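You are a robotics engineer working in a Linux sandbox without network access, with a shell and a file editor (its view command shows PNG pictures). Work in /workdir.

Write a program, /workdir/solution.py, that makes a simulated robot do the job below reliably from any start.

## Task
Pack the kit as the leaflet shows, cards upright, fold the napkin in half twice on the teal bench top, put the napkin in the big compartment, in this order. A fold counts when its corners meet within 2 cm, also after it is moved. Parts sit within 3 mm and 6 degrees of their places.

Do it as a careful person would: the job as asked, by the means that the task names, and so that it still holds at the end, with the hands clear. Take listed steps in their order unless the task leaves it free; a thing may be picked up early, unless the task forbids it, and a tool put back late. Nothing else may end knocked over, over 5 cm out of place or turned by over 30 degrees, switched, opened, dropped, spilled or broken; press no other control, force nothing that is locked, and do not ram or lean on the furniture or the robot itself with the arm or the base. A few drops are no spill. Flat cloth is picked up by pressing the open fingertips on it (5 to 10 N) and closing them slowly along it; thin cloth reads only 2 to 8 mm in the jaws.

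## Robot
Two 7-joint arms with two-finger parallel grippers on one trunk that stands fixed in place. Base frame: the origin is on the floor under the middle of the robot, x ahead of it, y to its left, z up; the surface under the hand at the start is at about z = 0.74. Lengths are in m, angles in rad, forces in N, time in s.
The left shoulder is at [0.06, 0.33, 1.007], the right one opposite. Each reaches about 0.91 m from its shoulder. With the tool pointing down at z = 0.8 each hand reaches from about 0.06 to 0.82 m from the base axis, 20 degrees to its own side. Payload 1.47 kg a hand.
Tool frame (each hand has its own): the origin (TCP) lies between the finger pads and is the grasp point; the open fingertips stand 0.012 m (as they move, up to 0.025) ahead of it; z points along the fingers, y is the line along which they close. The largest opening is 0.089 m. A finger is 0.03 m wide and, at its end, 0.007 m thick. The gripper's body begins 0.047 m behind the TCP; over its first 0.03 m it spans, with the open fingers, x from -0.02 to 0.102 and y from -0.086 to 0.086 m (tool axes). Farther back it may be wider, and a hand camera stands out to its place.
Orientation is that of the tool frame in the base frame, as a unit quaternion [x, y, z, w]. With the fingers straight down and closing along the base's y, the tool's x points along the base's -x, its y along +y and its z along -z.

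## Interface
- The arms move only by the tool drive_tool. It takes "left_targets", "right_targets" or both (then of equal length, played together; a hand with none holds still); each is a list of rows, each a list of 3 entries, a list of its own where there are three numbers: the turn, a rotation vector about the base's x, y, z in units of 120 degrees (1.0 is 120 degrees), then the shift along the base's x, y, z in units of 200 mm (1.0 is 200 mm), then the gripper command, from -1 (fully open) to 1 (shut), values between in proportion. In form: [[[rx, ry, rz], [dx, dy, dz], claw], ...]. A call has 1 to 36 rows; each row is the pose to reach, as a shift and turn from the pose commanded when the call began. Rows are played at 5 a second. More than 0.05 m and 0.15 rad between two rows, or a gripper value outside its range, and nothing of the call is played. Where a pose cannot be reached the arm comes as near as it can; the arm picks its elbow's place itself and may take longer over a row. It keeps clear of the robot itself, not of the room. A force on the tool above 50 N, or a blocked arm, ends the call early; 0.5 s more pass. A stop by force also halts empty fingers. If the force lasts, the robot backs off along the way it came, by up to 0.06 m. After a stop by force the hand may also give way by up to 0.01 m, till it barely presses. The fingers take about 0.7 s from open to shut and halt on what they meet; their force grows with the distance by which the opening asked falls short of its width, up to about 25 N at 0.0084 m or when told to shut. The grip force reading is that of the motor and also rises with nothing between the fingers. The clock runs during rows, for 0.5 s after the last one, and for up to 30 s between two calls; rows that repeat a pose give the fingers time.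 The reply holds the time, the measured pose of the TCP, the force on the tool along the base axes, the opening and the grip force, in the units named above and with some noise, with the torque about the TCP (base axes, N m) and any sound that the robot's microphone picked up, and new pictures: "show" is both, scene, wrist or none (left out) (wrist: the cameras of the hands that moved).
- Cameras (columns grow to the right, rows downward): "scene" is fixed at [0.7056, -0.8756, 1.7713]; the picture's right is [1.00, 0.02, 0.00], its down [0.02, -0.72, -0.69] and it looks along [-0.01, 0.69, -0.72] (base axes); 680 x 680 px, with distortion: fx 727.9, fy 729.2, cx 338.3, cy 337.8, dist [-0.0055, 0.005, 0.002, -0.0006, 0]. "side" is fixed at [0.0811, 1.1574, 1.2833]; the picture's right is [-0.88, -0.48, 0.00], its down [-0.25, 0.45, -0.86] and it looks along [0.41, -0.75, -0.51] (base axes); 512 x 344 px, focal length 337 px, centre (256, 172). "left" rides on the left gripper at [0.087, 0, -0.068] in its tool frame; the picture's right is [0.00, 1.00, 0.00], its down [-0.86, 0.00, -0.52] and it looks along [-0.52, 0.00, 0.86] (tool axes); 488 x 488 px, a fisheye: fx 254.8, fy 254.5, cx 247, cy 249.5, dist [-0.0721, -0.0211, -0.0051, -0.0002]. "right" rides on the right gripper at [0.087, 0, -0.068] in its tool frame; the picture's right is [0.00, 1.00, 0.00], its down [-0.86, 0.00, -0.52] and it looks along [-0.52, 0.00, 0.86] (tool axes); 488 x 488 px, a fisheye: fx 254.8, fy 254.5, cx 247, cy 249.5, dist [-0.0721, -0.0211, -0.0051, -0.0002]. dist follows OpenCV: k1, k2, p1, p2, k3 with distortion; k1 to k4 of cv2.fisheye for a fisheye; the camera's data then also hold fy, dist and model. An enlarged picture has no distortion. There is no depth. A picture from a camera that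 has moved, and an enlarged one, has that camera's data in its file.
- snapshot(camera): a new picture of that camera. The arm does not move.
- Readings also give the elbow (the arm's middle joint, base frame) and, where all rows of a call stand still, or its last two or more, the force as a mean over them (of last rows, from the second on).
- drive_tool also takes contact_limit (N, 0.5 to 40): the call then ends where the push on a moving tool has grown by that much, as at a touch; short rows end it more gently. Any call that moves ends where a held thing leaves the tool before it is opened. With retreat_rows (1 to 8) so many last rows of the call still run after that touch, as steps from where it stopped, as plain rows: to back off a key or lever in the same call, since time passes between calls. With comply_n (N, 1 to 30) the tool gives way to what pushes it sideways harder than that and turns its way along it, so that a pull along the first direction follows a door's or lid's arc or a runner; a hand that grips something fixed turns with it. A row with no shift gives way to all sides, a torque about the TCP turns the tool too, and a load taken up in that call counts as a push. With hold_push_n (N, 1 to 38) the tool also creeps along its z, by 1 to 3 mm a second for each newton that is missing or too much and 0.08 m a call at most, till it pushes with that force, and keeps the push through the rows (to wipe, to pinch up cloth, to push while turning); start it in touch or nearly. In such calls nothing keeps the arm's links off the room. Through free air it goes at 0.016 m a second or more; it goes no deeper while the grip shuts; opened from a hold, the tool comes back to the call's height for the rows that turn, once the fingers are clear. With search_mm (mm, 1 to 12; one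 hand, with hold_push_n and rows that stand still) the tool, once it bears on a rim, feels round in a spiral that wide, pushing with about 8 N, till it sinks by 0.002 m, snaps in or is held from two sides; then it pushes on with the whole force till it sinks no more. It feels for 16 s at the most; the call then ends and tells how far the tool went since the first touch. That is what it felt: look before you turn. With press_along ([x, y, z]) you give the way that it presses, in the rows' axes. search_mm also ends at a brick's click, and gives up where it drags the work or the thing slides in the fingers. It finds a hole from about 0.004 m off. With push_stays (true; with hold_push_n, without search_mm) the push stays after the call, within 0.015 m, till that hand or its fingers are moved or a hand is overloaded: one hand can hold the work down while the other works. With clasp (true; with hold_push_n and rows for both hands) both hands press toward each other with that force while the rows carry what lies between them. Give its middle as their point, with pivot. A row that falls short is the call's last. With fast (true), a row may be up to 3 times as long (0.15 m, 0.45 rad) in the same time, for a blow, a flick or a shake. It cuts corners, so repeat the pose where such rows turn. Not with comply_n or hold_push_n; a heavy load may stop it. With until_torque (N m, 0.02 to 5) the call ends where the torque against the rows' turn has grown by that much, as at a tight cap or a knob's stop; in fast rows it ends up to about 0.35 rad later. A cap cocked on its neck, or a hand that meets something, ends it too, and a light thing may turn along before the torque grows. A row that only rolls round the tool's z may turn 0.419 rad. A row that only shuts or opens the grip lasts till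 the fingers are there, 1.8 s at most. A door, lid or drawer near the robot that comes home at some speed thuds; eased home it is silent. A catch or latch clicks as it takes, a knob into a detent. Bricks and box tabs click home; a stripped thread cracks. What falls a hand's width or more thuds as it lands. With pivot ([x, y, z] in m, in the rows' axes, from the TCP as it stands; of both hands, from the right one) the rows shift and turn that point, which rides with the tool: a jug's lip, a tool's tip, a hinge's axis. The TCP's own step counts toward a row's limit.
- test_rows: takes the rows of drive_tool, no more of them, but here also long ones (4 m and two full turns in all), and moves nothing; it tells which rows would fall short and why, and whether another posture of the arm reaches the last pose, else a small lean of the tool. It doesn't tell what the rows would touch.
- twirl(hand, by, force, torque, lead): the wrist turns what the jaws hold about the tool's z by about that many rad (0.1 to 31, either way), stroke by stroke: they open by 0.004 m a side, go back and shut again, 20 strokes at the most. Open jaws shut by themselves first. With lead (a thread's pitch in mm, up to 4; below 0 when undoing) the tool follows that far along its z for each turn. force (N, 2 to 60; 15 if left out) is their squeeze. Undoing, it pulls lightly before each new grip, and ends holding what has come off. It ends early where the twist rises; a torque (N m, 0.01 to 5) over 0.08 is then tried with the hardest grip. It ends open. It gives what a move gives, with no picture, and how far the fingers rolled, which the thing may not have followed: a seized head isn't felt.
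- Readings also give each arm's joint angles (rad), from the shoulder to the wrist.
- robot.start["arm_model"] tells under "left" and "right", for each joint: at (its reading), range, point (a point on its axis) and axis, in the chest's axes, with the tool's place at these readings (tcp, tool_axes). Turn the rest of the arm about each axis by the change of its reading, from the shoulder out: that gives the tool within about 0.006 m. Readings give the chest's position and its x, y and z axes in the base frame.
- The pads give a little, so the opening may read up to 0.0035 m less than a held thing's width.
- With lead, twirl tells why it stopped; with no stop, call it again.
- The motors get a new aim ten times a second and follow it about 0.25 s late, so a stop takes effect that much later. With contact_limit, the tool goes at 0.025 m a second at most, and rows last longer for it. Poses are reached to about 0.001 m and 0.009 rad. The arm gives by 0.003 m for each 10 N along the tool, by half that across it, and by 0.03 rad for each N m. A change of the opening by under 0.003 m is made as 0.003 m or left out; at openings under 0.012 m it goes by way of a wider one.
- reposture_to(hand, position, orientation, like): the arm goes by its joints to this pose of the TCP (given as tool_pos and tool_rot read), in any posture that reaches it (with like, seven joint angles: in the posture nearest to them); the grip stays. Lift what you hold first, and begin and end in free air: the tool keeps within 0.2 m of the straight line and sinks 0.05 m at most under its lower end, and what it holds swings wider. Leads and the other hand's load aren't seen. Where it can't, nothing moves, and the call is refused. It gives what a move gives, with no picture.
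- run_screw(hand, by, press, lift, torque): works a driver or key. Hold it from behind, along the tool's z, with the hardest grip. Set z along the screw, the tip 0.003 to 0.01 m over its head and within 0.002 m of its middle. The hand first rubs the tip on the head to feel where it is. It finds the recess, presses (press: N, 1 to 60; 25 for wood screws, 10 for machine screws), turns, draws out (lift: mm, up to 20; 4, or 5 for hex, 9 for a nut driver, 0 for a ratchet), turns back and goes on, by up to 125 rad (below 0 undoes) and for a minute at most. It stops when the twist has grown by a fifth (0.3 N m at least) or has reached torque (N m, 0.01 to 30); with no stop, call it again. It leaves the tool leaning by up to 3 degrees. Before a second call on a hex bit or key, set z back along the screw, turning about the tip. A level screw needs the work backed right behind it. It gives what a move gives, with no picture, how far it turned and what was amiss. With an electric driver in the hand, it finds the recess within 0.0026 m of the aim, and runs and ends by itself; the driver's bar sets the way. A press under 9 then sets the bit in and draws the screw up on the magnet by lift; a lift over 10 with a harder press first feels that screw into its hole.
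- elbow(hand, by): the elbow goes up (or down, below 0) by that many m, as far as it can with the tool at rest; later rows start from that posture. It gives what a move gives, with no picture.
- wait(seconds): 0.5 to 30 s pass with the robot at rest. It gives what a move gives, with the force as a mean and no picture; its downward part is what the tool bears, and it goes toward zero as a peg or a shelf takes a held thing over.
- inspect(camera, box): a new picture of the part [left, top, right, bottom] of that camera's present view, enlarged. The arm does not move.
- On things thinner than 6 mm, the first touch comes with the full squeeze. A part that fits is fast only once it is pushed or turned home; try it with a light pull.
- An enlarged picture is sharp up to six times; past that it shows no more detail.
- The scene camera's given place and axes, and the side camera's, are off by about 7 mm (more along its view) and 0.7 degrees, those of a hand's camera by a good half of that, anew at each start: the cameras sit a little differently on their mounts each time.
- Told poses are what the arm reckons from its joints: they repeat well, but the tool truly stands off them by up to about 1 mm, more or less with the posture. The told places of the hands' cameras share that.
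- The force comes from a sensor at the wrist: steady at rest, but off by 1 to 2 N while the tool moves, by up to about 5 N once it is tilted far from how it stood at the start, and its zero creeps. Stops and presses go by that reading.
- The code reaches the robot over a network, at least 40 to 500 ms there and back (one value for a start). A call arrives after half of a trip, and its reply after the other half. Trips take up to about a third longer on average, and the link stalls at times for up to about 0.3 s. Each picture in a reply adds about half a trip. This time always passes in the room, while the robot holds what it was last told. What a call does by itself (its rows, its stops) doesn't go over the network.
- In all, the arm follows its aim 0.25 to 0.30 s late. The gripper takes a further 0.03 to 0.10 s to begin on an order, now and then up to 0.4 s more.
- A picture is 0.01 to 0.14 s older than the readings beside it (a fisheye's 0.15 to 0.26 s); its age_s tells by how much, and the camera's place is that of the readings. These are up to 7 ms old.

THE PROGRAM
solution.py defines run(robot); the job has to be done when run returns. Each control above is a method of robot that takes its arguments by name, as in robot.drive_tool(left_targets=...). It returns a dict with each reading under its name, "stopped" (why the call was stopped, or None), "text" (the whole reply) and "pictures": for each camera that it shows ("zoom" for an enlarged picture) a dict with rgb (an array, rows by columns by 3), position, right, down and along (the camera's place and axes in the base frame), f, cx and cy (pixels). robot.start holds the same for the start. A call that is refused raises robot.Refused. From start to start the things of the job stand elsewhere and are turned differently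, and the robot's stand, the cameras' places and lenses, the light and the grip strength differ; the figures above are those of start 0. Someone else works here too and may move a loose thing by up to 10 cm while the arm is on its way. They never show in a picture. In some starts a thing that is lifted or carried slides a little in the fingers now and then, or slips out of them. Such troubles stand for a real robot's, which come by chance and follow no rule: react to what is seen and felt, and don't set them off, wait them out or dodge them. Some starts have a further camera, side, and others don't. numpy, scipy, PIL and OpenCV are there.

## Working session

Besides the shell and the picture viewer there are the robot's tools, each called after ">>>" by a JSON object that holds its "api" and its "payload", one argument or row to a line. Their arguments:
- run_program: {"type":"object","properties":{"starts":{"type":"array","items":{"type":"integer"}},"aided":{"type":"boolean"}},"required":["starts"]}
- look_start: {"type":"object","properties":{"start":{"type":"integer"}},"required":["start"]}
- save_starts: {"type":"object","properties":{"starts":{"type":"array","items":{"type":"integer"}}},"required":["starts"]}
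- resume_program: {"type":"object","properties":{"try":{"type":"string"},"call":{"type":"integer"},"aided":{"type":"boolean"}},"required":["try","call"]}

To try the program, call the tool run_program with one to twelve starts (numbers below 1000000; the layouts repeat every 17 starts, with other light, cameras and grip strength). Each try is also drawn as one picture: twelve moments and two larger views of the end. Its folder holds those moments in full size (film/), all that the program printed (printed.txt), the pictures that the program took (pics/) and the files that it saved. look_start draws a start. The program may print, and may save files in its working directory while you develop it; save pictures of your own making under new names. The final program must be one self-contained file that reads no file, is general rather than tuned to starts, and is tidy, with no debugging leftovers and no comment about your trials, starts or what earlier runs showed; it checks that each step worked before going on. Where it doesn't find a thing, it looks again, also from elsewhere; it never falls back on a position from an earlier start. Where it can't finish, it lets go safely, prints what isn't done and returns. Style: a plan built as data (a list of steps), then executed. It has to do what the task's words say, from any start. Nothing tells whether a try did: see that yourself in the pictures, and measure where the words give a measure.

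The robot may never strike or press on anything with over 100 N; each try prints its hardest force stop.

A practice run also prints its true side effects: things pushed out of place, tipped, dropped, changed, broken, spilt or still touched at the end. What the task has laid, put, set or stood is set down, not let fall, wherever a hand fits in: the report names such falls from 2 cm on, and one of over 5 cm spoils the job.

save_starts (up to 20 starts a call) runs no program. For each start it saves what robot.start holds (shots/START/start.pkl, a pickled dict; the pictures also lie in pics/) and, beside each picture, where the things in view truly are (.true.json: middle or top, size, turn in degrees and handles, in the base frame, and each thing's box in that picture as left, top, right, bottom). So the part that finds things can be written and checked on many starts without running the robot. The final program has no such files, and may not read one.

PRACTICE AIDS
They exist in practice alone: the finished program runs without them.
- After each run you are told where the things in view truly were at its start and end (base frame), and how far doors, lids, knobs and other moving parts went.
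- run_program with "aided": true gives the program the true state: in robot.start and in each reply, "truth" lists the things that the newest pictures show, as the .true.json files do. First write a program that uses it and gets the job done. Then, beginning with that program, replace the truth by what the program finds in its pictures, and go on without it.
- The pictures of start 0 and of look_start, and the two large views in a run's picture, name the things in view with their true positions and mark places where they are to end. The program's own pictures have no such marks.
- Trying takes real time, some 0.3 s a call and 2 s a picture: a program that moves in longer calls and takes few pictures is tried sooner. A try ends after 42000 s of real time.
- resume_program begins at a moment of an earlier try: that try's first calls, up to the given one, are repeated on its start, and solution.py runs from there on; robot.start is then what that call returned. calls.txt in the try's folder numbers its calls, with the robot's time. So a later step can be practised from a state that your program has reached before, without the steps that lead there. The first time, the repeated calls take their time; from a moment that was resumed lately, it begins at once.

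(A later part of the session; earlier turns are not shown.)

```bash
cd /workdir && cat dev/p4_parts.py dev/p5_plan.py
```

```text
# ---------------------------------------------------------------- the parts

class Part:
    """A part of the kit. Its frame starts under its foot, and seat is that frame's place in the box.

    The patches (height, colour, size) tell how it looks from above. The fingers reach down to one of
    the heights in depths, each with its cost. It sinks by socket into its seat, the last of that by
    drop on its own where the fingers cannot follow.
    """

    def __init__(self, name, seat, socket, depths, patches, drop=0.0):
        self.name, self.seat, self.socket, self.patches = name, seat, socket, patches
        self.depths, self.drop = depths, drop
        self.pose, self.packed = None, False

    def grips(self):
        """The ways to hold it: (the tool's pose in its frame, the width held, how awkward that is)."""
        for depth, shallow in self.depths.items():
            for yaw, width, awkward in self.holds(depth):
                for tilt in rad(np.arange(0, 56, 5)):
                    corner = np.array([0.023 * np.sin(tilt) - 0.015 * np.cos(tilt), 0, -0.023 * np.cos(tilt) - 0.015 * np.sin(tilt)])
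                    pose = upright(depth * UP, yaw) @ tool([-max(corner[0], 0), 0, -corner[2]], 0, tilt)
                    yield pose, width, awkward + shallow + ((tilt - rad(22)) / rad(20)) ** 2


class Round(Part):
    """A container, given by its profile (r, z in mm) and the heights at which its colour changes."""

    rest, turns, sole = 0.0, rad(np.arange(0, 360, 10)), np.zeros((1, 3))

    def __init__(self, name, hole, profile, bands, depths, patches, drop=0.0):
        super().__init__(name, Pose([*HOLES[hole][:2], FLOOR]), TRAY - FLOOR, depths, patches, drop)
        self.r, self.z = np.array(profile, float).T * MM
        self.bands, self.height = np.array(bands) * MM, self.z[-1]
        levels = np.union1d(self.z, np.arange(0.01, self.height, 0.01))
        self.cloud = np.vstack([ring(z * UP, self.radius(z), count=16)[:, :3] for z in levels])

    def radius(self, z):
        return np.interp(z, self.z, self.r, -1, -1)

    def holds(self, depth):
        return [(0.0, 2 * self.radius(np.linspace(depth, self.height, 40)).max(), 0)]

    def outline(self, eye, sunk=0.0):
        """The rings and flank lines that stand out from this place."""
        levels = np.concatenate([self.z, self.bands])
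        slopes = np.diff(self.r) / np.diff(self.z)
        below, above = (np.array([1e3, *slopes, -1e3])[np.searchsorted(self.z, levels + step)] for step in (-1e-6, 1e-6))
        rows = []
        for k, z in enumerate(levels):
            circle = ring(z * UP, self.radius(z), count=40)
            sight = eye.p - circle[:, :3]
            low, high = ((sight * circle[:, 6:9]).sum(1) > slope * sight[:, 2] for slope in (below[k], above[k]))
            rows.append(circle[low | high if k >= len(self.z) else (low != high) & (below[k] > above[k])])
        for k, slope in enumerate(slopes):
            share = (self.r[k] + slope * (eye.p[2] - self.z[k])) / (norm(eye.p[:2]) + 1e-9)
            for side in (-1, 1) if abs(share) < 0.9 else ():
                out = heading(bearing(eye.p) + side * np.arccos(share))
                rows.append(edge(*[self.r[j] * out + self.z[j] * UP for j in (k, k + 1)], out, step=0.0025))
        rows = np.vstack(rows)
        rays = rows[:, None, :3] + unit(eye.p - rows[:, None, :3]) * np.arange(0.002, 0.11, 0.003)[:, None]
        return rows[(norm(rays[..., :2], axis=-1) > self.radius(rays[..., 2]) - 0.0003).all(1) & (rows[:, 2] >= sunk)]


class Flat(Part):
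    """A card or board that stands in a rack, with its x along its length."""

    rest, turns = 0.004, (0.0, np.pi)

    def __init__(self, name, place, size, mouth, depths, patches):
        super().__init__(name, upright(place, np.pi / 2), mouth - place[2], depths, patches)
        self.length, self.thickness, self.height = np.array(size) * MM
        self.sole = np.array([[-0.5, 0, 0], [0.5, 0, 0]]) * self.length
        self.cloud = np.array([[x, y * self.thickness / 2, z] for y in (-1, 1)
                               for x in np.linspace(-0.5, 0.5, size[0] // 6) * self.length
                               for z in np.linspace(0, self.height, 5)])

    def holds(self, depth):
        by_faces = [(yaw, self.thickness, 0) for yaw in (0, np.pi)]
        return by_faces + [(yaw, self.length, 1) for yaw in (-np.pi / 2, np.pi / 2) if self.length < 0.07]

    def outline(self, eye, sunk=0.0):
        """The edges between the faces that are seen from this place and those that are not."""
        half = np.array([self.length, self.thickness, self.height - sunk]) / 2
        middle, rows = (sunk + half[2]) * UP, []
        for axes in (np.roll(np.eye(3), k, 0) for k in range(3)):
            for one, other in (axes[1:] * [[a], [b]] for a in (-1, 1) for b in (-1, 1)):
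                centre = middle + half * (one + other)
                if ((eye.p - centre) @ one > 0) != ((eye.p - centre) @ other > 0):
                    reach = half * axes[0] - 0.0005 * axes[0]
                    rows.append(edge(centre - reach, centre + reach, unit(one + other), step=np.clip(norm(reach) / 15, 0.0003, 0.004)))
        return np.vstack(rows)


def kit():
    """The parts in the leaflet's order."""
    def jar(name, hole, colour):
        return Round(name, hole, [(15, 0), (15, 48), (13, 53), (14.4, 54.5), (14.4, 65), (13.6, 66)], [29, 39.6],
                     {0.033: 0, 0.042: 1}, [(0.065, colour, [0.029])])

    return [
        Flat('divider', (GUIDE_LINE, 0, FLOOR), (218, 6, 46), RIM, {0.02: 0},
             [(height, FOREST, [0.218, 0.008]) for height in (0.03, 0.046)]),
        Round('garlic bulb', 0, [(15, 0), (18, 5.5), (19.3, 9), (19.5, 19.5), (17, 27.5), (10, 36), (4, 42), (3, 52)], [],
              {0.011: 0, 0.016: 4}, [(0.022, IVORY, [0.037])], drop=0.0105),
        Round('salt pot', 1, [(20, 0), (20, 56.5), (19, 58)], [25, 41.8, 50], {0.026: 0, 0.034: 1}, [(0.057, WHITE, [0.04])]),
        Round('vinegar bottle', 2, [(18, 0), (18, 66), (14, 77), (8.2, 85), (7.7, 96), (9, 97), (9, 107)], [29, 55],
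              {0.088: 0}, [(0.105, GOLD, [0.018]), (0.072, AMBER, [0.034])]),
        Round('tamper', 3, [(16.5, 0), (16.5, 31.5), (9, 42), (8.4, 69), (11, 83), (6, 90)], [],
              {0.062: 0}, [(0.084, WOOD, [0.021]), (0.025, WOOD, [0.033])]),
        jar('dill jar', 4, GREEN), jar('mustard jar', 5, YELLOW), jar('chilli jar', 6, RED), jar('peppercorn jar', 7, BLACK),
        Flat('gift card', (SLOT_LINE, SLOTS[0][0], 0.004), (90, 3, 58), RACK, {0.035: 0},
             [(height, PAPER, [0.09, 0.006]) for height in (0.03, 0.055)]),
        Flat('price ticket', (SLOT_LINE, SLOTS[1][0], 0.004), (48, 4, 50), RACK, {0.0345: 0},
             [(0.015, WALNUT, [0.06, 0.032]), (0.048, BLACK, [0.048, 0.006])])]


def locate(part, views, pose, reaches, others=(), sunk=None, lean=0.0):
    """Lays the outline of a standing part onto the pictures; gives its pose and the share that was met."""
    sunk = sunk or (RACK - part.rest if part.rest else 0.0)
    terms = []
    for view in views:
        nearer = [other.pose(other.cloud) for other in others if norm(other.pose.p - view.eye.p) < norm(pose.p - view.eye.p)]
        terms.append((view, cover(view, nearer, gripper_mask(view)), lambda eye: part.outline(eye, sunk),
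                      lambda x, view=view: pose.nudged(x).inv() @ view.eye))
    x, met, count = fit(terms, np.array([0.01, 0.01, 0, lean, 0, 0.1 if part.rest else 0]) + 1e-6, reaches)
    return pose.nudged(x), met * (count > 12)


def locate_near(part, views, pose, reaches, others=(), lean=0.0):
    """The same, tried again from starts that are turned and shifted."""
    best = locate(part, views, pose, reaches, others, lean=lean)
    for step in np.array([[0, 0, 0.1], [0, 0.004, 0], [0.005, 0, 0]])[0 if part.rest else 1:]:
        middle = best[0]
        for k in (-1, 1, -2, 2, -3, 3):
            if best[1] < (0.98 if part.rest else 0.8):
                found = locate(part, views, middle.nudged(flat(k * step)), reaches, others, lean=lean)
                best = found if found[1] > best[1] + 0.02 else best
    return best


def spot_parts(parts, views, box):
    """Finds the parts on the bench: by their colours first, then by their outlines. Gives those not found."""
    chart = Chart(views, (0.2, box.p[1] - 0.56), (1.02, box.p[1] + 0.12))
    x, y, _ = np.moveaxis(box.inv()(chart.grid), -1, 0)
    beside = (abs(x) > 0.19) | (abs(y) > 0.13)
    guesses = []
    for part in parts:
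        for pose, colour in chart.guesses(part.patches, 3, beside):
            if colour > 0.1:
                pose, met = locate(part, views, pose + part.rest * UP, (0.005, 0.003, 0.002))
                guesses.append((colour + met, met, part, pose))
    missing, taken = list(parts), []
    for score, met, part, pose in sorted(guesses, key=lambda guess: -guess[0]):
        if part in missing and met > 0.35 and all(norm(pose.p - other) > 0.025 for other in taken):
            part.pose = locate_near(part, views, pose, (0.004, 0.003, 0.002))[0]
            missing.remove(part)
            taken.append(pose.p)
    spot_parts.guesses = guesses
    return missing


# ---------------------------------------------------------------- choosing a grasp

def box_cloud():
    """Points on the box's walls and guide posts."""
    lines = []
    for x0, x1, y, z in ((-0.166, 0.18, 0.118, RIM), (-0.1578, 0.1722, 0.11, RIM), (-0.1578, 0.1722, 0.11, 0.028)):
        loop = np.array([[x0, -y, z], [x1, -y, z], [x1, y, z], [x0, y, z]])
        lines += [edge(a, b, UP)[:, :3] for a, b in zip(loop, np.roll(loop, 1, 0))]
    return np.vstack(lines + [corners([0.047, -0.1045, RIM], [0.064, 0.1045, RIM])])


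BOX_CLOUD = box_cloud()


class Room:
    """What a hand has to keep clear of: the bench, the box and points on the things about."""

    def __init__(self, box, points):
        self.box, self.points = box, points

    def near(self, pose):
        return Room(self.box, self.points[norm(self.points - pose.p, axis=1) < 0.22])

    def ground(self, points):
        """The height of the bench, the box's floor or its tray under each point."""
        x, y, _ = np.moveaxis(self.box.inv()(points), -1, 0)
        return BENCH + ((abs(x - 0.007) < 0.17) & (abs(y) < 0.115)) * np.where(x > GUIDE_LINE + 0.003, TRAY, FLOOR)

    def gaps(self, pose, width, opening):
        """How far a hand is from the things and from the ground, while its fingers move between two widths."""
        inner, outer, tip = width / 2, opening / 2, max(fingertip(width), fingertip(opening))
        low, high = np.array([[[-0.015, inner, tip - 0.04], [0.015, outer + 0.007, tip]],
                              [[-0.009, inner, tip - 0.05], [0.009, outer + 0.015, tip - 0.01]],
                              [[-0.018, inner, -0.06], [0.018, outer + 0.04, tip - 0.037]],
                              [[-0.02, 0, -0.077], [0.102, 0.05, -0.047]],
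                              [[-0.045, 0, -0.3], [0.11, 0.075, -0.077]]]).transpose(1, 0, 2)
        local = pose.inv()(self.points)[:, None]
        local[..., 1] = abs(local[..., 1])
        hull = pose(np.where(corners([0, 0, 0], [1, 1, 1])[:, None], high, low * [1, 0, 1] - high * [0, 1, 0]).reshape(-1, 3))
        return (norm(np.maximum(0, np.maximum(low - local, local - high)), axis=-1).min(initial=1.0),
                (hull[:, 2] - self.ground(hull)).min())


class Stance:
    """One way for a hand to stand at a part, with its cost."""

    def __init__(self, hand, pose, grip, width, play, room):
        self.hand, self.pose, self.tool, self.width = hand, pose, pose @ grip, width
        self.opening = max(width + 2 * play, 0.013)
        self.cost = np.inf
        swing, spare = hand.arm.swing(self.tool), hand.arm.spare(self.tool + 0.06 * UP)
        if abs(swing) < rad(115) and spare > 0.008:
            gap, above = room.gaps(self.tool, width, self.opening)
            if gap > 0.4 * play and above > 0:
                self.cost = (swing / rad(50)) ** 2 + 8 * max(0, 1 - gap / (2 * play)) ** 2 + 4 * max(0, 1 - spare / 0.03) ** 2

    @cached_property
    def strain(self):
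        """The further cost of a posture with the wrist nearly straight, or folded close to the trunk."""
        joints = self.hand.arm.posture(self.tool)
        if joints is None or self.tool([0, 0, -0.25])[0] < 0.2:
            return np.inf
        return 30 * max(0, 0.3 - joints[5]) + 8 * max(0, joints[3] - 2.3)


def choose(hands, part, goal, room):
    """The best pair of stances, with one grip, to take the part where it is and to set it at the goal."""
    def stances(hand, pose, grip, width, play):
        near = room.near(pose)
        every = [Stance(hand, pose @ upright(0 * UP, yaw), grip, width, play, near) for yaw in part.turns]
        return sorted((stance for stance in every if stance.cost < np.inf), key=lambda stance: stance.cost)[:8]

    options = []
    for hand in hands:
        for grip, width, awkward in part.grips():
            takes = stances(hand, part.pose, grip, width, 0.004)
            sets = stances(hand, goal, grip, width, 0.0018) if takes else []
            options += [(awkward + take.cost + put.cost + (hand.side > 0), take, put) for take in takes for put in sets]
    best, least = None, np.inf
    for cost, take, put in sorted(options, key=lambda option: option[0]):
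        if cost < least and cost + take.strain < least and cost + take.strain + put.strain < least:
            best, least = (take, put), cost + take.strain + put.strain
    choose.cost = least
    return best
```

```bash
cd /workdir && cat dev/p6_pack.py dev/pk.py dev/k1.py dev/dbg.py
```

```text
# ---------------------------------------------------------------- packing

class Hold:
    """A part in the fingers, with its pose in the tool frame.

    Later changes are measured against how it looked when it was gripped, so that errors of its model drop out.
    A card between the pads shows only its edge, so it is felt rather than looked at.
    """

    def __init__(self, hand, part):
        self.hand, self.part, self.width, self.pose = hand, part, hand.width, hand.pose.inv() @ part.pose
        self.edge_on = self.width < 0.01
        if self.edge_on:
            square = turn(np.cross(self.pose.R[:, 1], [0, np.sign(self.pose.R[1, 1]), 0]))
            self.pose = Pose(self.pose.p * [1, 0, 1], square @ self.pose.R)
        else:
            view = self.look()
            self.pose = view.tcp.inv() @ locate(part, [view], part.pose, (0.002, 0.001, 0.0007), lean=0.01 * bool(part.rest))[0]
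            self.seen, self.clear = self.match(view, self.pose, (0.001, 0.0005, 0.003), (0.001, 0.0007))

    @property
    def place(self):
        return self.hand.pose @ self.pose

    def keep(self, stopped):
        """Passes on why a move stopped, unless the part is gone."""
        if 'left the tool' in (stopped or '') or self.hand.width < 0.5 * self.width:
            raise Slipped(f'the {self.part.name} slipped out of the fingers')
        return stopped

    def move(self, *places, **options):
        return self.keep(self.hand.move(*[place @ self.pose.inv() for place in places], **options))

    def sink(self, level, limit):
        """Lowers the part's foot toward a height till it meets so much force; gives the height it is at."""
        self.move(self.place.at_height(level), pace=0.006, contact_limit=limit)
        return self.place.p[2]

    def look(self):
        points = self.pose(self.part.cloud)
        return self.hand.look(self.hand.pose(points[points[:, 0] > -0.06]), pad=10)

    def match(self, view, start, freedom, reaches):
        """Fits the outline, free by so much to sink, to shift level and to turn between the pads."""
        def moved(x):
            return Pose(x[0] * down + x[1] * np.cross([0, 1, 0], down) + [0, x[2], 0], turn([x[3], x[4], x[5]])) @ start

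        def outline(eye):
            rows = self.part.outline(eye)
            return rows[rows[:, 2] > RACK] if self.part.rest else rows

        down, eye = -view.tcp.R[2], view.tcp.inv() @ view.eye
        spread = [*freedom[:2], 0.0005, 0.001, freedom[2], 0.001]
        x, met, count = fit([(view, gripper_mask(view), outline, lambda x: moved(x).inv() @ eye)], spread, reaches)
        return moved(x), met * (count > 12)

    def check(self, view=None):
        """Looks whether the part has slid or turned in the fingers; tells if it was made out."""
        view = view or self.look()
        down = -view.tcp.R[2]
        tries = [self.match(view, self.seen + drop * down, (0.01, 0.0001, 0.001), (0.002, 0.001, 0.0007))
                 for drop in (0, 0.004, 0.008, 0.013)]
        seen, met = max(tries, key=lambda found: found[1])
        self.how = 'sunk', round(met, 2)
        if met < self.clear - 0.12:
            tries = [self.match(view, Pose(drop * down, turn([0, pitch, 0])) @ self.seen, (0.01, 0.01, 0.2), (0.004, 0.002, 0.001, 0.0007))
                     for drop in (0, 0.006, 0.012) for pitch in (0, -0.08, 0.08, -0.16, 0.16)]
            seen, met = max([(seen, met + 0.1)] + tries, key=lambda found: found[1])
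            self.how += ('free', round(max(t[1] for t in tries), 2))
        if met > 0.4:
            self.pose, self.seen = seen @ self.seen.inv() @ self.pose, seen
        return met > 0.4


class Packer:
    """Keeps track of the box and the parts, and sets the parts into their seats."""

    def __init__(self, rig):
        self.rig, self.box = rig, None
        self.parts = {part.name: part for part in kit()}

    def others(self, part=None):
        return [other for other in self.parts.values() if other is not part and other.pose]

    def room(self, part):
        return Room(self.box, np.vstack([self.box(BOX_CLOUD)] + [other.pose(other.cloud) for other in self.others(part)]))

    def place_box(self, box):
        self.box = box
        for part in self.parts.values():
            if part.packed:
                part.pose = box @ part.seat

    def seek_box(self, hand):
        for x, y in ((0.58, 0.1 * hand.side), (0.6, -0.1 * hand.side), (0.45, 0), (0.7, 0.2 * hand.side)):
            hand.go(viewpoint([x, y, BENCH], -0.3 * hand.side, rad(20), 0.45), hold=2)
            box = find_box(hand.look())
            if box:
                return self.place_box(box)
        raise Trouble('the box is not to be seen')

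    def calibrate(self, name):
        """Works out how the hand's camera really sits, from views of the box and of the fingers."""
        hand = getattr(self.rig, name)
        self.rig.other(hand).park()
        for _ in range(3):
            self.seek_box(hand)
            views, azimuth = [], hand.arm.azimuth(self.box.p)
            for yaw, tilt, distance, x in ((0, 31, 0.36, -0.04), (-45, 15, 0.3, -0.05), (45, 15, 0.3, -0.05),
                                           (0, 45, 0.3, 0.08), (0, 20, 0.22, -0.02)):
                hand.move(viewpoint(self.box([x, 0, 0.02]), azimuth + rad(yaw), rad(tilt), distance), hold=2)
                views.append(hand.look(self.box(BOX_CLOUD)))
            hand.grip(0.06)
            fingers = hand.look(hand.pose(corners([-0.015, -0.04, -0.01], [0.015, 0.04, 0.025])))
            hand.grip(OPEN)
            fix, box, met = solve_mount(views, fingers, self.box)
            say(name, 'cal', fix * 1000, met)
            if met > 0.5:
                hand.fix = fix
                return self.place_box(box)
        raise Trouble(f'the {name} camera cannot be calibrated')

    def survey(self):
        """Looks over the bench beside the box till every part still to be packed is found."""
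        hand, views = self.rig.right, []
        self.rig.left.park()
        hand.grip(OPEN)
        for spots in SURVEYS:
            for x, y, yaw, tilt in spots:
                hand.go(hand.arm.eased(overhead([x, self.box.p[1] + y, BENCH], rad(yaw), 0.33, rad(tilt))), hold=3)
                views.append(hand.look())
            missing = spot_parts([part for part in self.parts.values() if not part.packed], views, self.box)
            say('survey', [part.name for part in missing])
            if not missing:
                return
        raise Trouble('not found: ' + ', '.join(part.name for part in missing))

    def approach(self, part, take):
        """Takes the hand over the part and looks at it closely; tells if it stands as expected."""
        hand, expected = take.hand, part.pose
        self.rig.other(hand).park()
        hand.grip(take.opening + 0.03)
        stopped = hand.go(take.tool + 0.06 * UP, hold=3)
        view = hand.look(part.pose(part.cloud), pad=14)
        pose, met = locate_near(part, [view], part.pose, (0.004, 0.003, 0.002, 0.001, 0.0007), self.others(part), 0.01 * bool(part.rest))
        say(' pre', stopped, (expected.inv() @ pose).p * 1000, np.degrees(wrap(pose.yaw - expected.yaw)), met)
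        if met < 0.5:
            self.survey()
            return False
        part.pose = pose
        return expected.gap(pose)[0] < 0.005 and expected.gap(pose)[1] < 0.1

    def take(self, part, take, grip):
        """Grips the part; gives the hold, or None."""
        hand = take.hand
        hand.grip(take.opening)
        stopped = hand.move(grip + 0.03 * UP, grip, pace=0.02, contact_limit=4)
        if not stopped:
            hand.grip(0)
            if abs(hand.width - take.width) < 0.003:
                hold = Hold(hand, part)
                say(' grip', hand.width - take.width, ((hand.pose @ hold.pose).p - part.pose.p) * 1000, hold.edge_on or hold.clear)
                if hold.edge_on or hold.clear > 0.4:
                    return hold
        say(' NO GRIP', stopped, hand.width)
        hand.grip(take.opening)
        hand.move(hand.pose + 0.06 * UP, pace=0.02)
        return None

    def carry(self, hold, goal):
        """Takes the part over its goal, just high enough to pass over what stands in between."""
        hand, start, points = hold.hand, hold.place, self.room(hold.part).points
        way = (goal.p - start.p)[:2]
        shares = np.clip((points[:, :2] - start.p[:2]) @ way / (way @ way + 1e-9), 0, 1)
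        aside = norm(points[:, :2] - start.p[:2] - shares[:, None] * way, axis=1) - norm(hold.part.cloud[:, :2], axis=1).max()
        foot = max(BENCH + 0.06, points[aside < 0.03, 2].max(initial=0) + 0.02, points[aside < 0.15, 2].max(initial=0) - 0.025)
        hold.move(start.at_height(max(start.p[2], min(foot, start.p[2] + 0.02))), pace=0.012)
        stations = hand.route(goal @ hold.pose.inv(), foot + hand.pose.p[2] - hold.place.p[2])
        if hold.keep(hand.move(*stations, pace=0.035, hold=2)):
            hold.keep(hand.unwind(stations[-1]))

    def sight_box(self, hold, seat):
        """Takes the box's pose anew as this hand sees it over the seat, and follows the box if it has been moved."""
        for _ in range(3):
            view = hold.hand.look(self.box(seat(corners([-0.1, -0.1, 0.016], [0.1, 0.1, 0.016]))))
            lumps = [other.pose(other.cloud) for other in self.others(hold.part)] + [hold.place(hold.part.cloud)]
            hidden = cv2.dilate(cover(view, lumps, gripper_mask(view)), np.ones((5, 5)))
            x, met, count = fit([(view, hidden, box_outline, lambda x: self.box.nudged(x).inv() @ view.eye)],
                                [0.003, 0.003, 0.001, 0.0005, 0.0005, 0.02], (0.005, 0.003, 0.002, 0.001, 0.0007))
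            say(' box', x * 1000, met, count)
            if met > 0.5 and count > 12:
                self.place_box(self.box.nudged(flat(x[[0, 1, 5]])))
                return
            hold.keep(hold.hand.move(hold.hand.arm.eased(hold.hand.pose + 0.15 * UP), hold=2))
            self.place_box(find_box(hold.hand.look()) or self.box)
            self.carry(hold, self.box @ seat)
        raise Trouble('the box is not to be made out')

    def tamp(self, hold, seat):
        """Presses a card's edge on the box's near wall, which sets it level in the fingers and tells how low it hangs."""
        wall = self.box @ Pose([-0.1617, seat.p[1], RIM], seat.R)
        self.carry(hold, wall)
        level = hold.sink(wall.p[2] - 0.004, 12)
        say(' tamp', (level - wall.p[2]) * 1000)
        hold.pose = hold.hand.pose.inv() @ hold.place.at_height(wall.p[2])
        self.carry(hold, self.box @ seat)

    def lower(self, hold, goal):
        """Lowers the part into its seat, circling under a light push if it meets the edge; tells if it went in."""
        hand, part, floor = hold.hand, hold.part, goal.p[2]
        mouth, target = part.socket - part.drop, floor - 0.004 * (not part.drop)
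        for k in range(4):
            stopped = hold.move(goal + (mouth + 0.012 - 0.0015 * k) * UP, pace=0.015, hold=1, contact_limit=4)
            if stopped or abs((goal.inv() @ hold.place)(part.sole) - part.sole)[:, :2].max() < 0.0005:
                break
        heights = [hold.sink(target, 2) - floor]
        for radius in (0.0012, 0.0012, 0.0018, 0.0024):
            if heights[-1] > 0.55 * mouth:
                middle = (goal @ hold.pose.inv()).at_height(hand.pose.p[2])
                circle = [middle + radius * heading(goal.yaw + k * np.pi / 4) for k in range(2, 11)]
                hold.keep(hand.play(circle + [middle], hold_push_n=2 if mouth > 0.02 else 3, press_along=[0, 0, -1]))
                heights.append(hold.place.p[2] - floor)
        if 0.001 < heights[-1] < mouth - 0.002:
            heights.append(hold.sink(target, 7) - floor)
        say(' lower', k, np.array(heights) * 1000, (goal.inv() @ hold.place).p[:2] * 1000)
        if heights[-1] < 0.0045 or heights[0] - heights[-1] > max(mouth - 0.003, 0.008):
            if hold.edge_on or not part.rest or hold.check() and norm((goal.inv() @ hold.place).p[:2]) < 0.004:
                return True
        hold.move(hold.place.at_height(floor + mouth + 0.025), pace=0.01)
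        return False

    def insert(self, hold, seat):
        for attempt in range(5):
            before = hold.pose
            if not hold.edge_on:
                ok = hold.check()
                say(' held', ok, (hold.pose.p - before.p) @ hold.hand.pose.R.T * 1000, turn_of(hold.pose.R @ before.R.T) * 1000, hold.how[1:])
            elif attempt:
                self.tamp(hold, seat)
            self.sight_box(hold, seat)
            probe(self, hold.part, hold.hand, hold.pose)
            if self.lower(hold, self.box @ seat):
                return
        raise Trouble(f'the {hold.part.name} does not go into its seat')

    def sits(self, hand, part):
        """Tells if the part stands where it was set: a card by a touch on its top, a container by a look."""
        if part.rest:
            top = part.pose(part.height * UP)
            yaw = hand.arm.azimuth(top) + wrap(part.pose.yaw - hand.arm.azimuth(top), np.pi)
            tap = hand.arm.eased(tips_at(top, yaw, 0.0, 0))
            hand.grip(0)
            hand.move(tap + 0.025 * UP)
            touched = hand.move(tap + -0.007 * UP, pace=0.006, contact_limit=5)
            excess = hand.pose(corners([-0.015, 0, fingertip(0)], [0.015, 0, fingertip(0)]))[:, 2].min() - top[2]
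            hand.move(hand.pose + 0.03 * UP)
            say(' tap', bool(touched), excess * 1000)
            return bool(touched) and abs(excess) < 0.003
        view = hand.look(part.pose(part.cloud), pad=10)
        seen, met = locate(part, [view], part.pose, (0.003, 0.002, 0.001), self.others(part), part.socket)
        say(' sits', (part.pose.inv() @ seen).p * 1000, met)
        return met > 0.4 and seen.gap(part.pose)[0] < 0.004

    def plan(self, part):
        """The stances to take the part to its seat, or else to stand it in the big compartment for another grip."""
        for goal in [part.seat + part.drop * UP] + [Pose(BAY)] * (not part.rest):
            pair = choose(self.rig.hands, part, self.box @ goal, self.room(part))
            if pair:
                return *pair, goal.p[0] != BAY[0]
        raise Trouble(f'no hand can take the {part.name} to its seat')

    def pack(self, name):
        part = self.parts[name]
        for _ in range(6):
            take, put, final = self.plan(part)
            hand, grip, seat = take.hand, take.pose.inv() @ take.tool, self.box.inv() @ put.pose
            say(name, hand.name, np.degrees(np.arccos(-take.tool.R[2, 2])), choose.cost, final)
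            part.pose = take.pose
            hold = self.approach(part, take) and self.take(part, take, part.pose @ grip)
            if not hold:
                continue
            self.carry(hold, self.box @ seat)
            if final:
                self.insert(hold, seat)
            else:
                hold.sink(put.pose.p[2] - 0.004, 3)
            hand.grip(put.opening)
            hand.move(hand.pose + 0.06 * UP, pace=0.02, hold=1)
            part.pose, part.packed = self.box @ seat + -part.drop * final * UP, final
            if final:
                if not self.sits(hand, part):
                    print('NOT SITTING', name)
                return
        raise Trouble(f'the {name} cannot be packed')


# Where the camera stands to look over the parts: x, y from the box, yaw and tilt in degrees.
SURVEYS = (((0.36, -0.27, 0, 10), (0.52, -0.36, 0, 17), (0.64, -0.2, 0, 23), (0.79, -0.3, 0, 31)),
           ((0.72, -0.42, -20, 25), (0.8, -0.14, 20, 33), (0.45, -0.15, 40, 12), (0.33, -0.42, -30, 8)))
TN={'divider':'box divider','garlic bulb':'garlic bulb','salt pot':'salt pot','vinegar bottle':'vinegar bottle','tamper':'wooden tamper','dill jar':'dill seed jar','mustard jar':'mustard seed jar','chilli jar':'chilli flake jar','peppercorn jar':'peppercorn jar','gift card':'gift card','price ticket':'kit price ticket'}
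SAID = []
def say(*a):
    f = lambda v: f'{v:.4f}' if isinstance(v, float) and 0 < abs(v) < 0.01 else f'{v:.2f}' if isinstance(v, float) else np.array2string(v, precision=1, floatmode='fixed', separator=',').replace(' ', '') if isinstance(v, np.ndarray) else str(v)
    SAID.append(f'{len(LOG):3d} ' + ' '.join(map(f, a))); open('said.txt', 'w').write('\n'.join(SAID) + '\n')
def probe(pk, part, hand, held):
    LOG[-1]['held'] = (held.p, held.R); LOG[-1]['part'] = part.name
    r = pk.rig.reading
    if 'truth' in r and TN[part.name] in things(r):
        t = things(r)[TN[part.name]]; c = (hand.pose @ held)([0, 0, part.height / 2])
        say('  true-believed', (np.array(t['centre']) - c) * 1000, 'tilt', t['tilt'])

def aftermath(pk):
    rig = pk.rig; rig.note(rig.robot.wait(seconds=2))
    for h in rig.hands: h.look()
    r = rig.note(rig.robot.snapshot(camera='scene')); LOG.append(dict(rgb=r['pictures']['scene']['rgb'], tag='scene'))
def run(robot):
    rig = Rig(robot); pk = Packer(rig)
    try:
        for h in rig.hands: h.reposture(h.rest)
        pk.calibrate('left'); pk.calibrate('right'); pk.survey()
        for n in pk.parts: pk.pack(n)
        for h in rig.hands: h.park()
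    except Trouble as e: print('TROUBLE', e); aftermath(pk)
    finally: dump()


# ---- dev only
import pickle
LOG = []
TAG = ['']
_look = Hand.look
def look(self, *a, **k):
    v = _look(self, *a, **k)
    import sys
    LOG.append(dict(rgb=v.rgb, tag=TAG[0] or sys._getframe(1).f_code.co_name, hand=self.name, told=(v.told.p, v.told.R), tcp=(v.tcp.p, v.tcp.R), f=v.f, c=v.c, model=v.model, k=v.k,
                    width=v.width, fix=self.fix.copy(), truth=self.rig.reading.get('truth'), joints=self.read('joint angles'), meas=(self.pose.p, self.pose.R), clock=self.rig.reading.get('clock')))
    return v
Hand.look = look
def dump(): pickle.dump(LOG, open('log.pkl', 'wb'))
def things(r): return {t['name']: t for t in (r['truth']['things'] if isinstance(r['truth'], dict) else r['truth'])}
np.set_printoptions(precision=4, suppress=True, linewidth=160)
```

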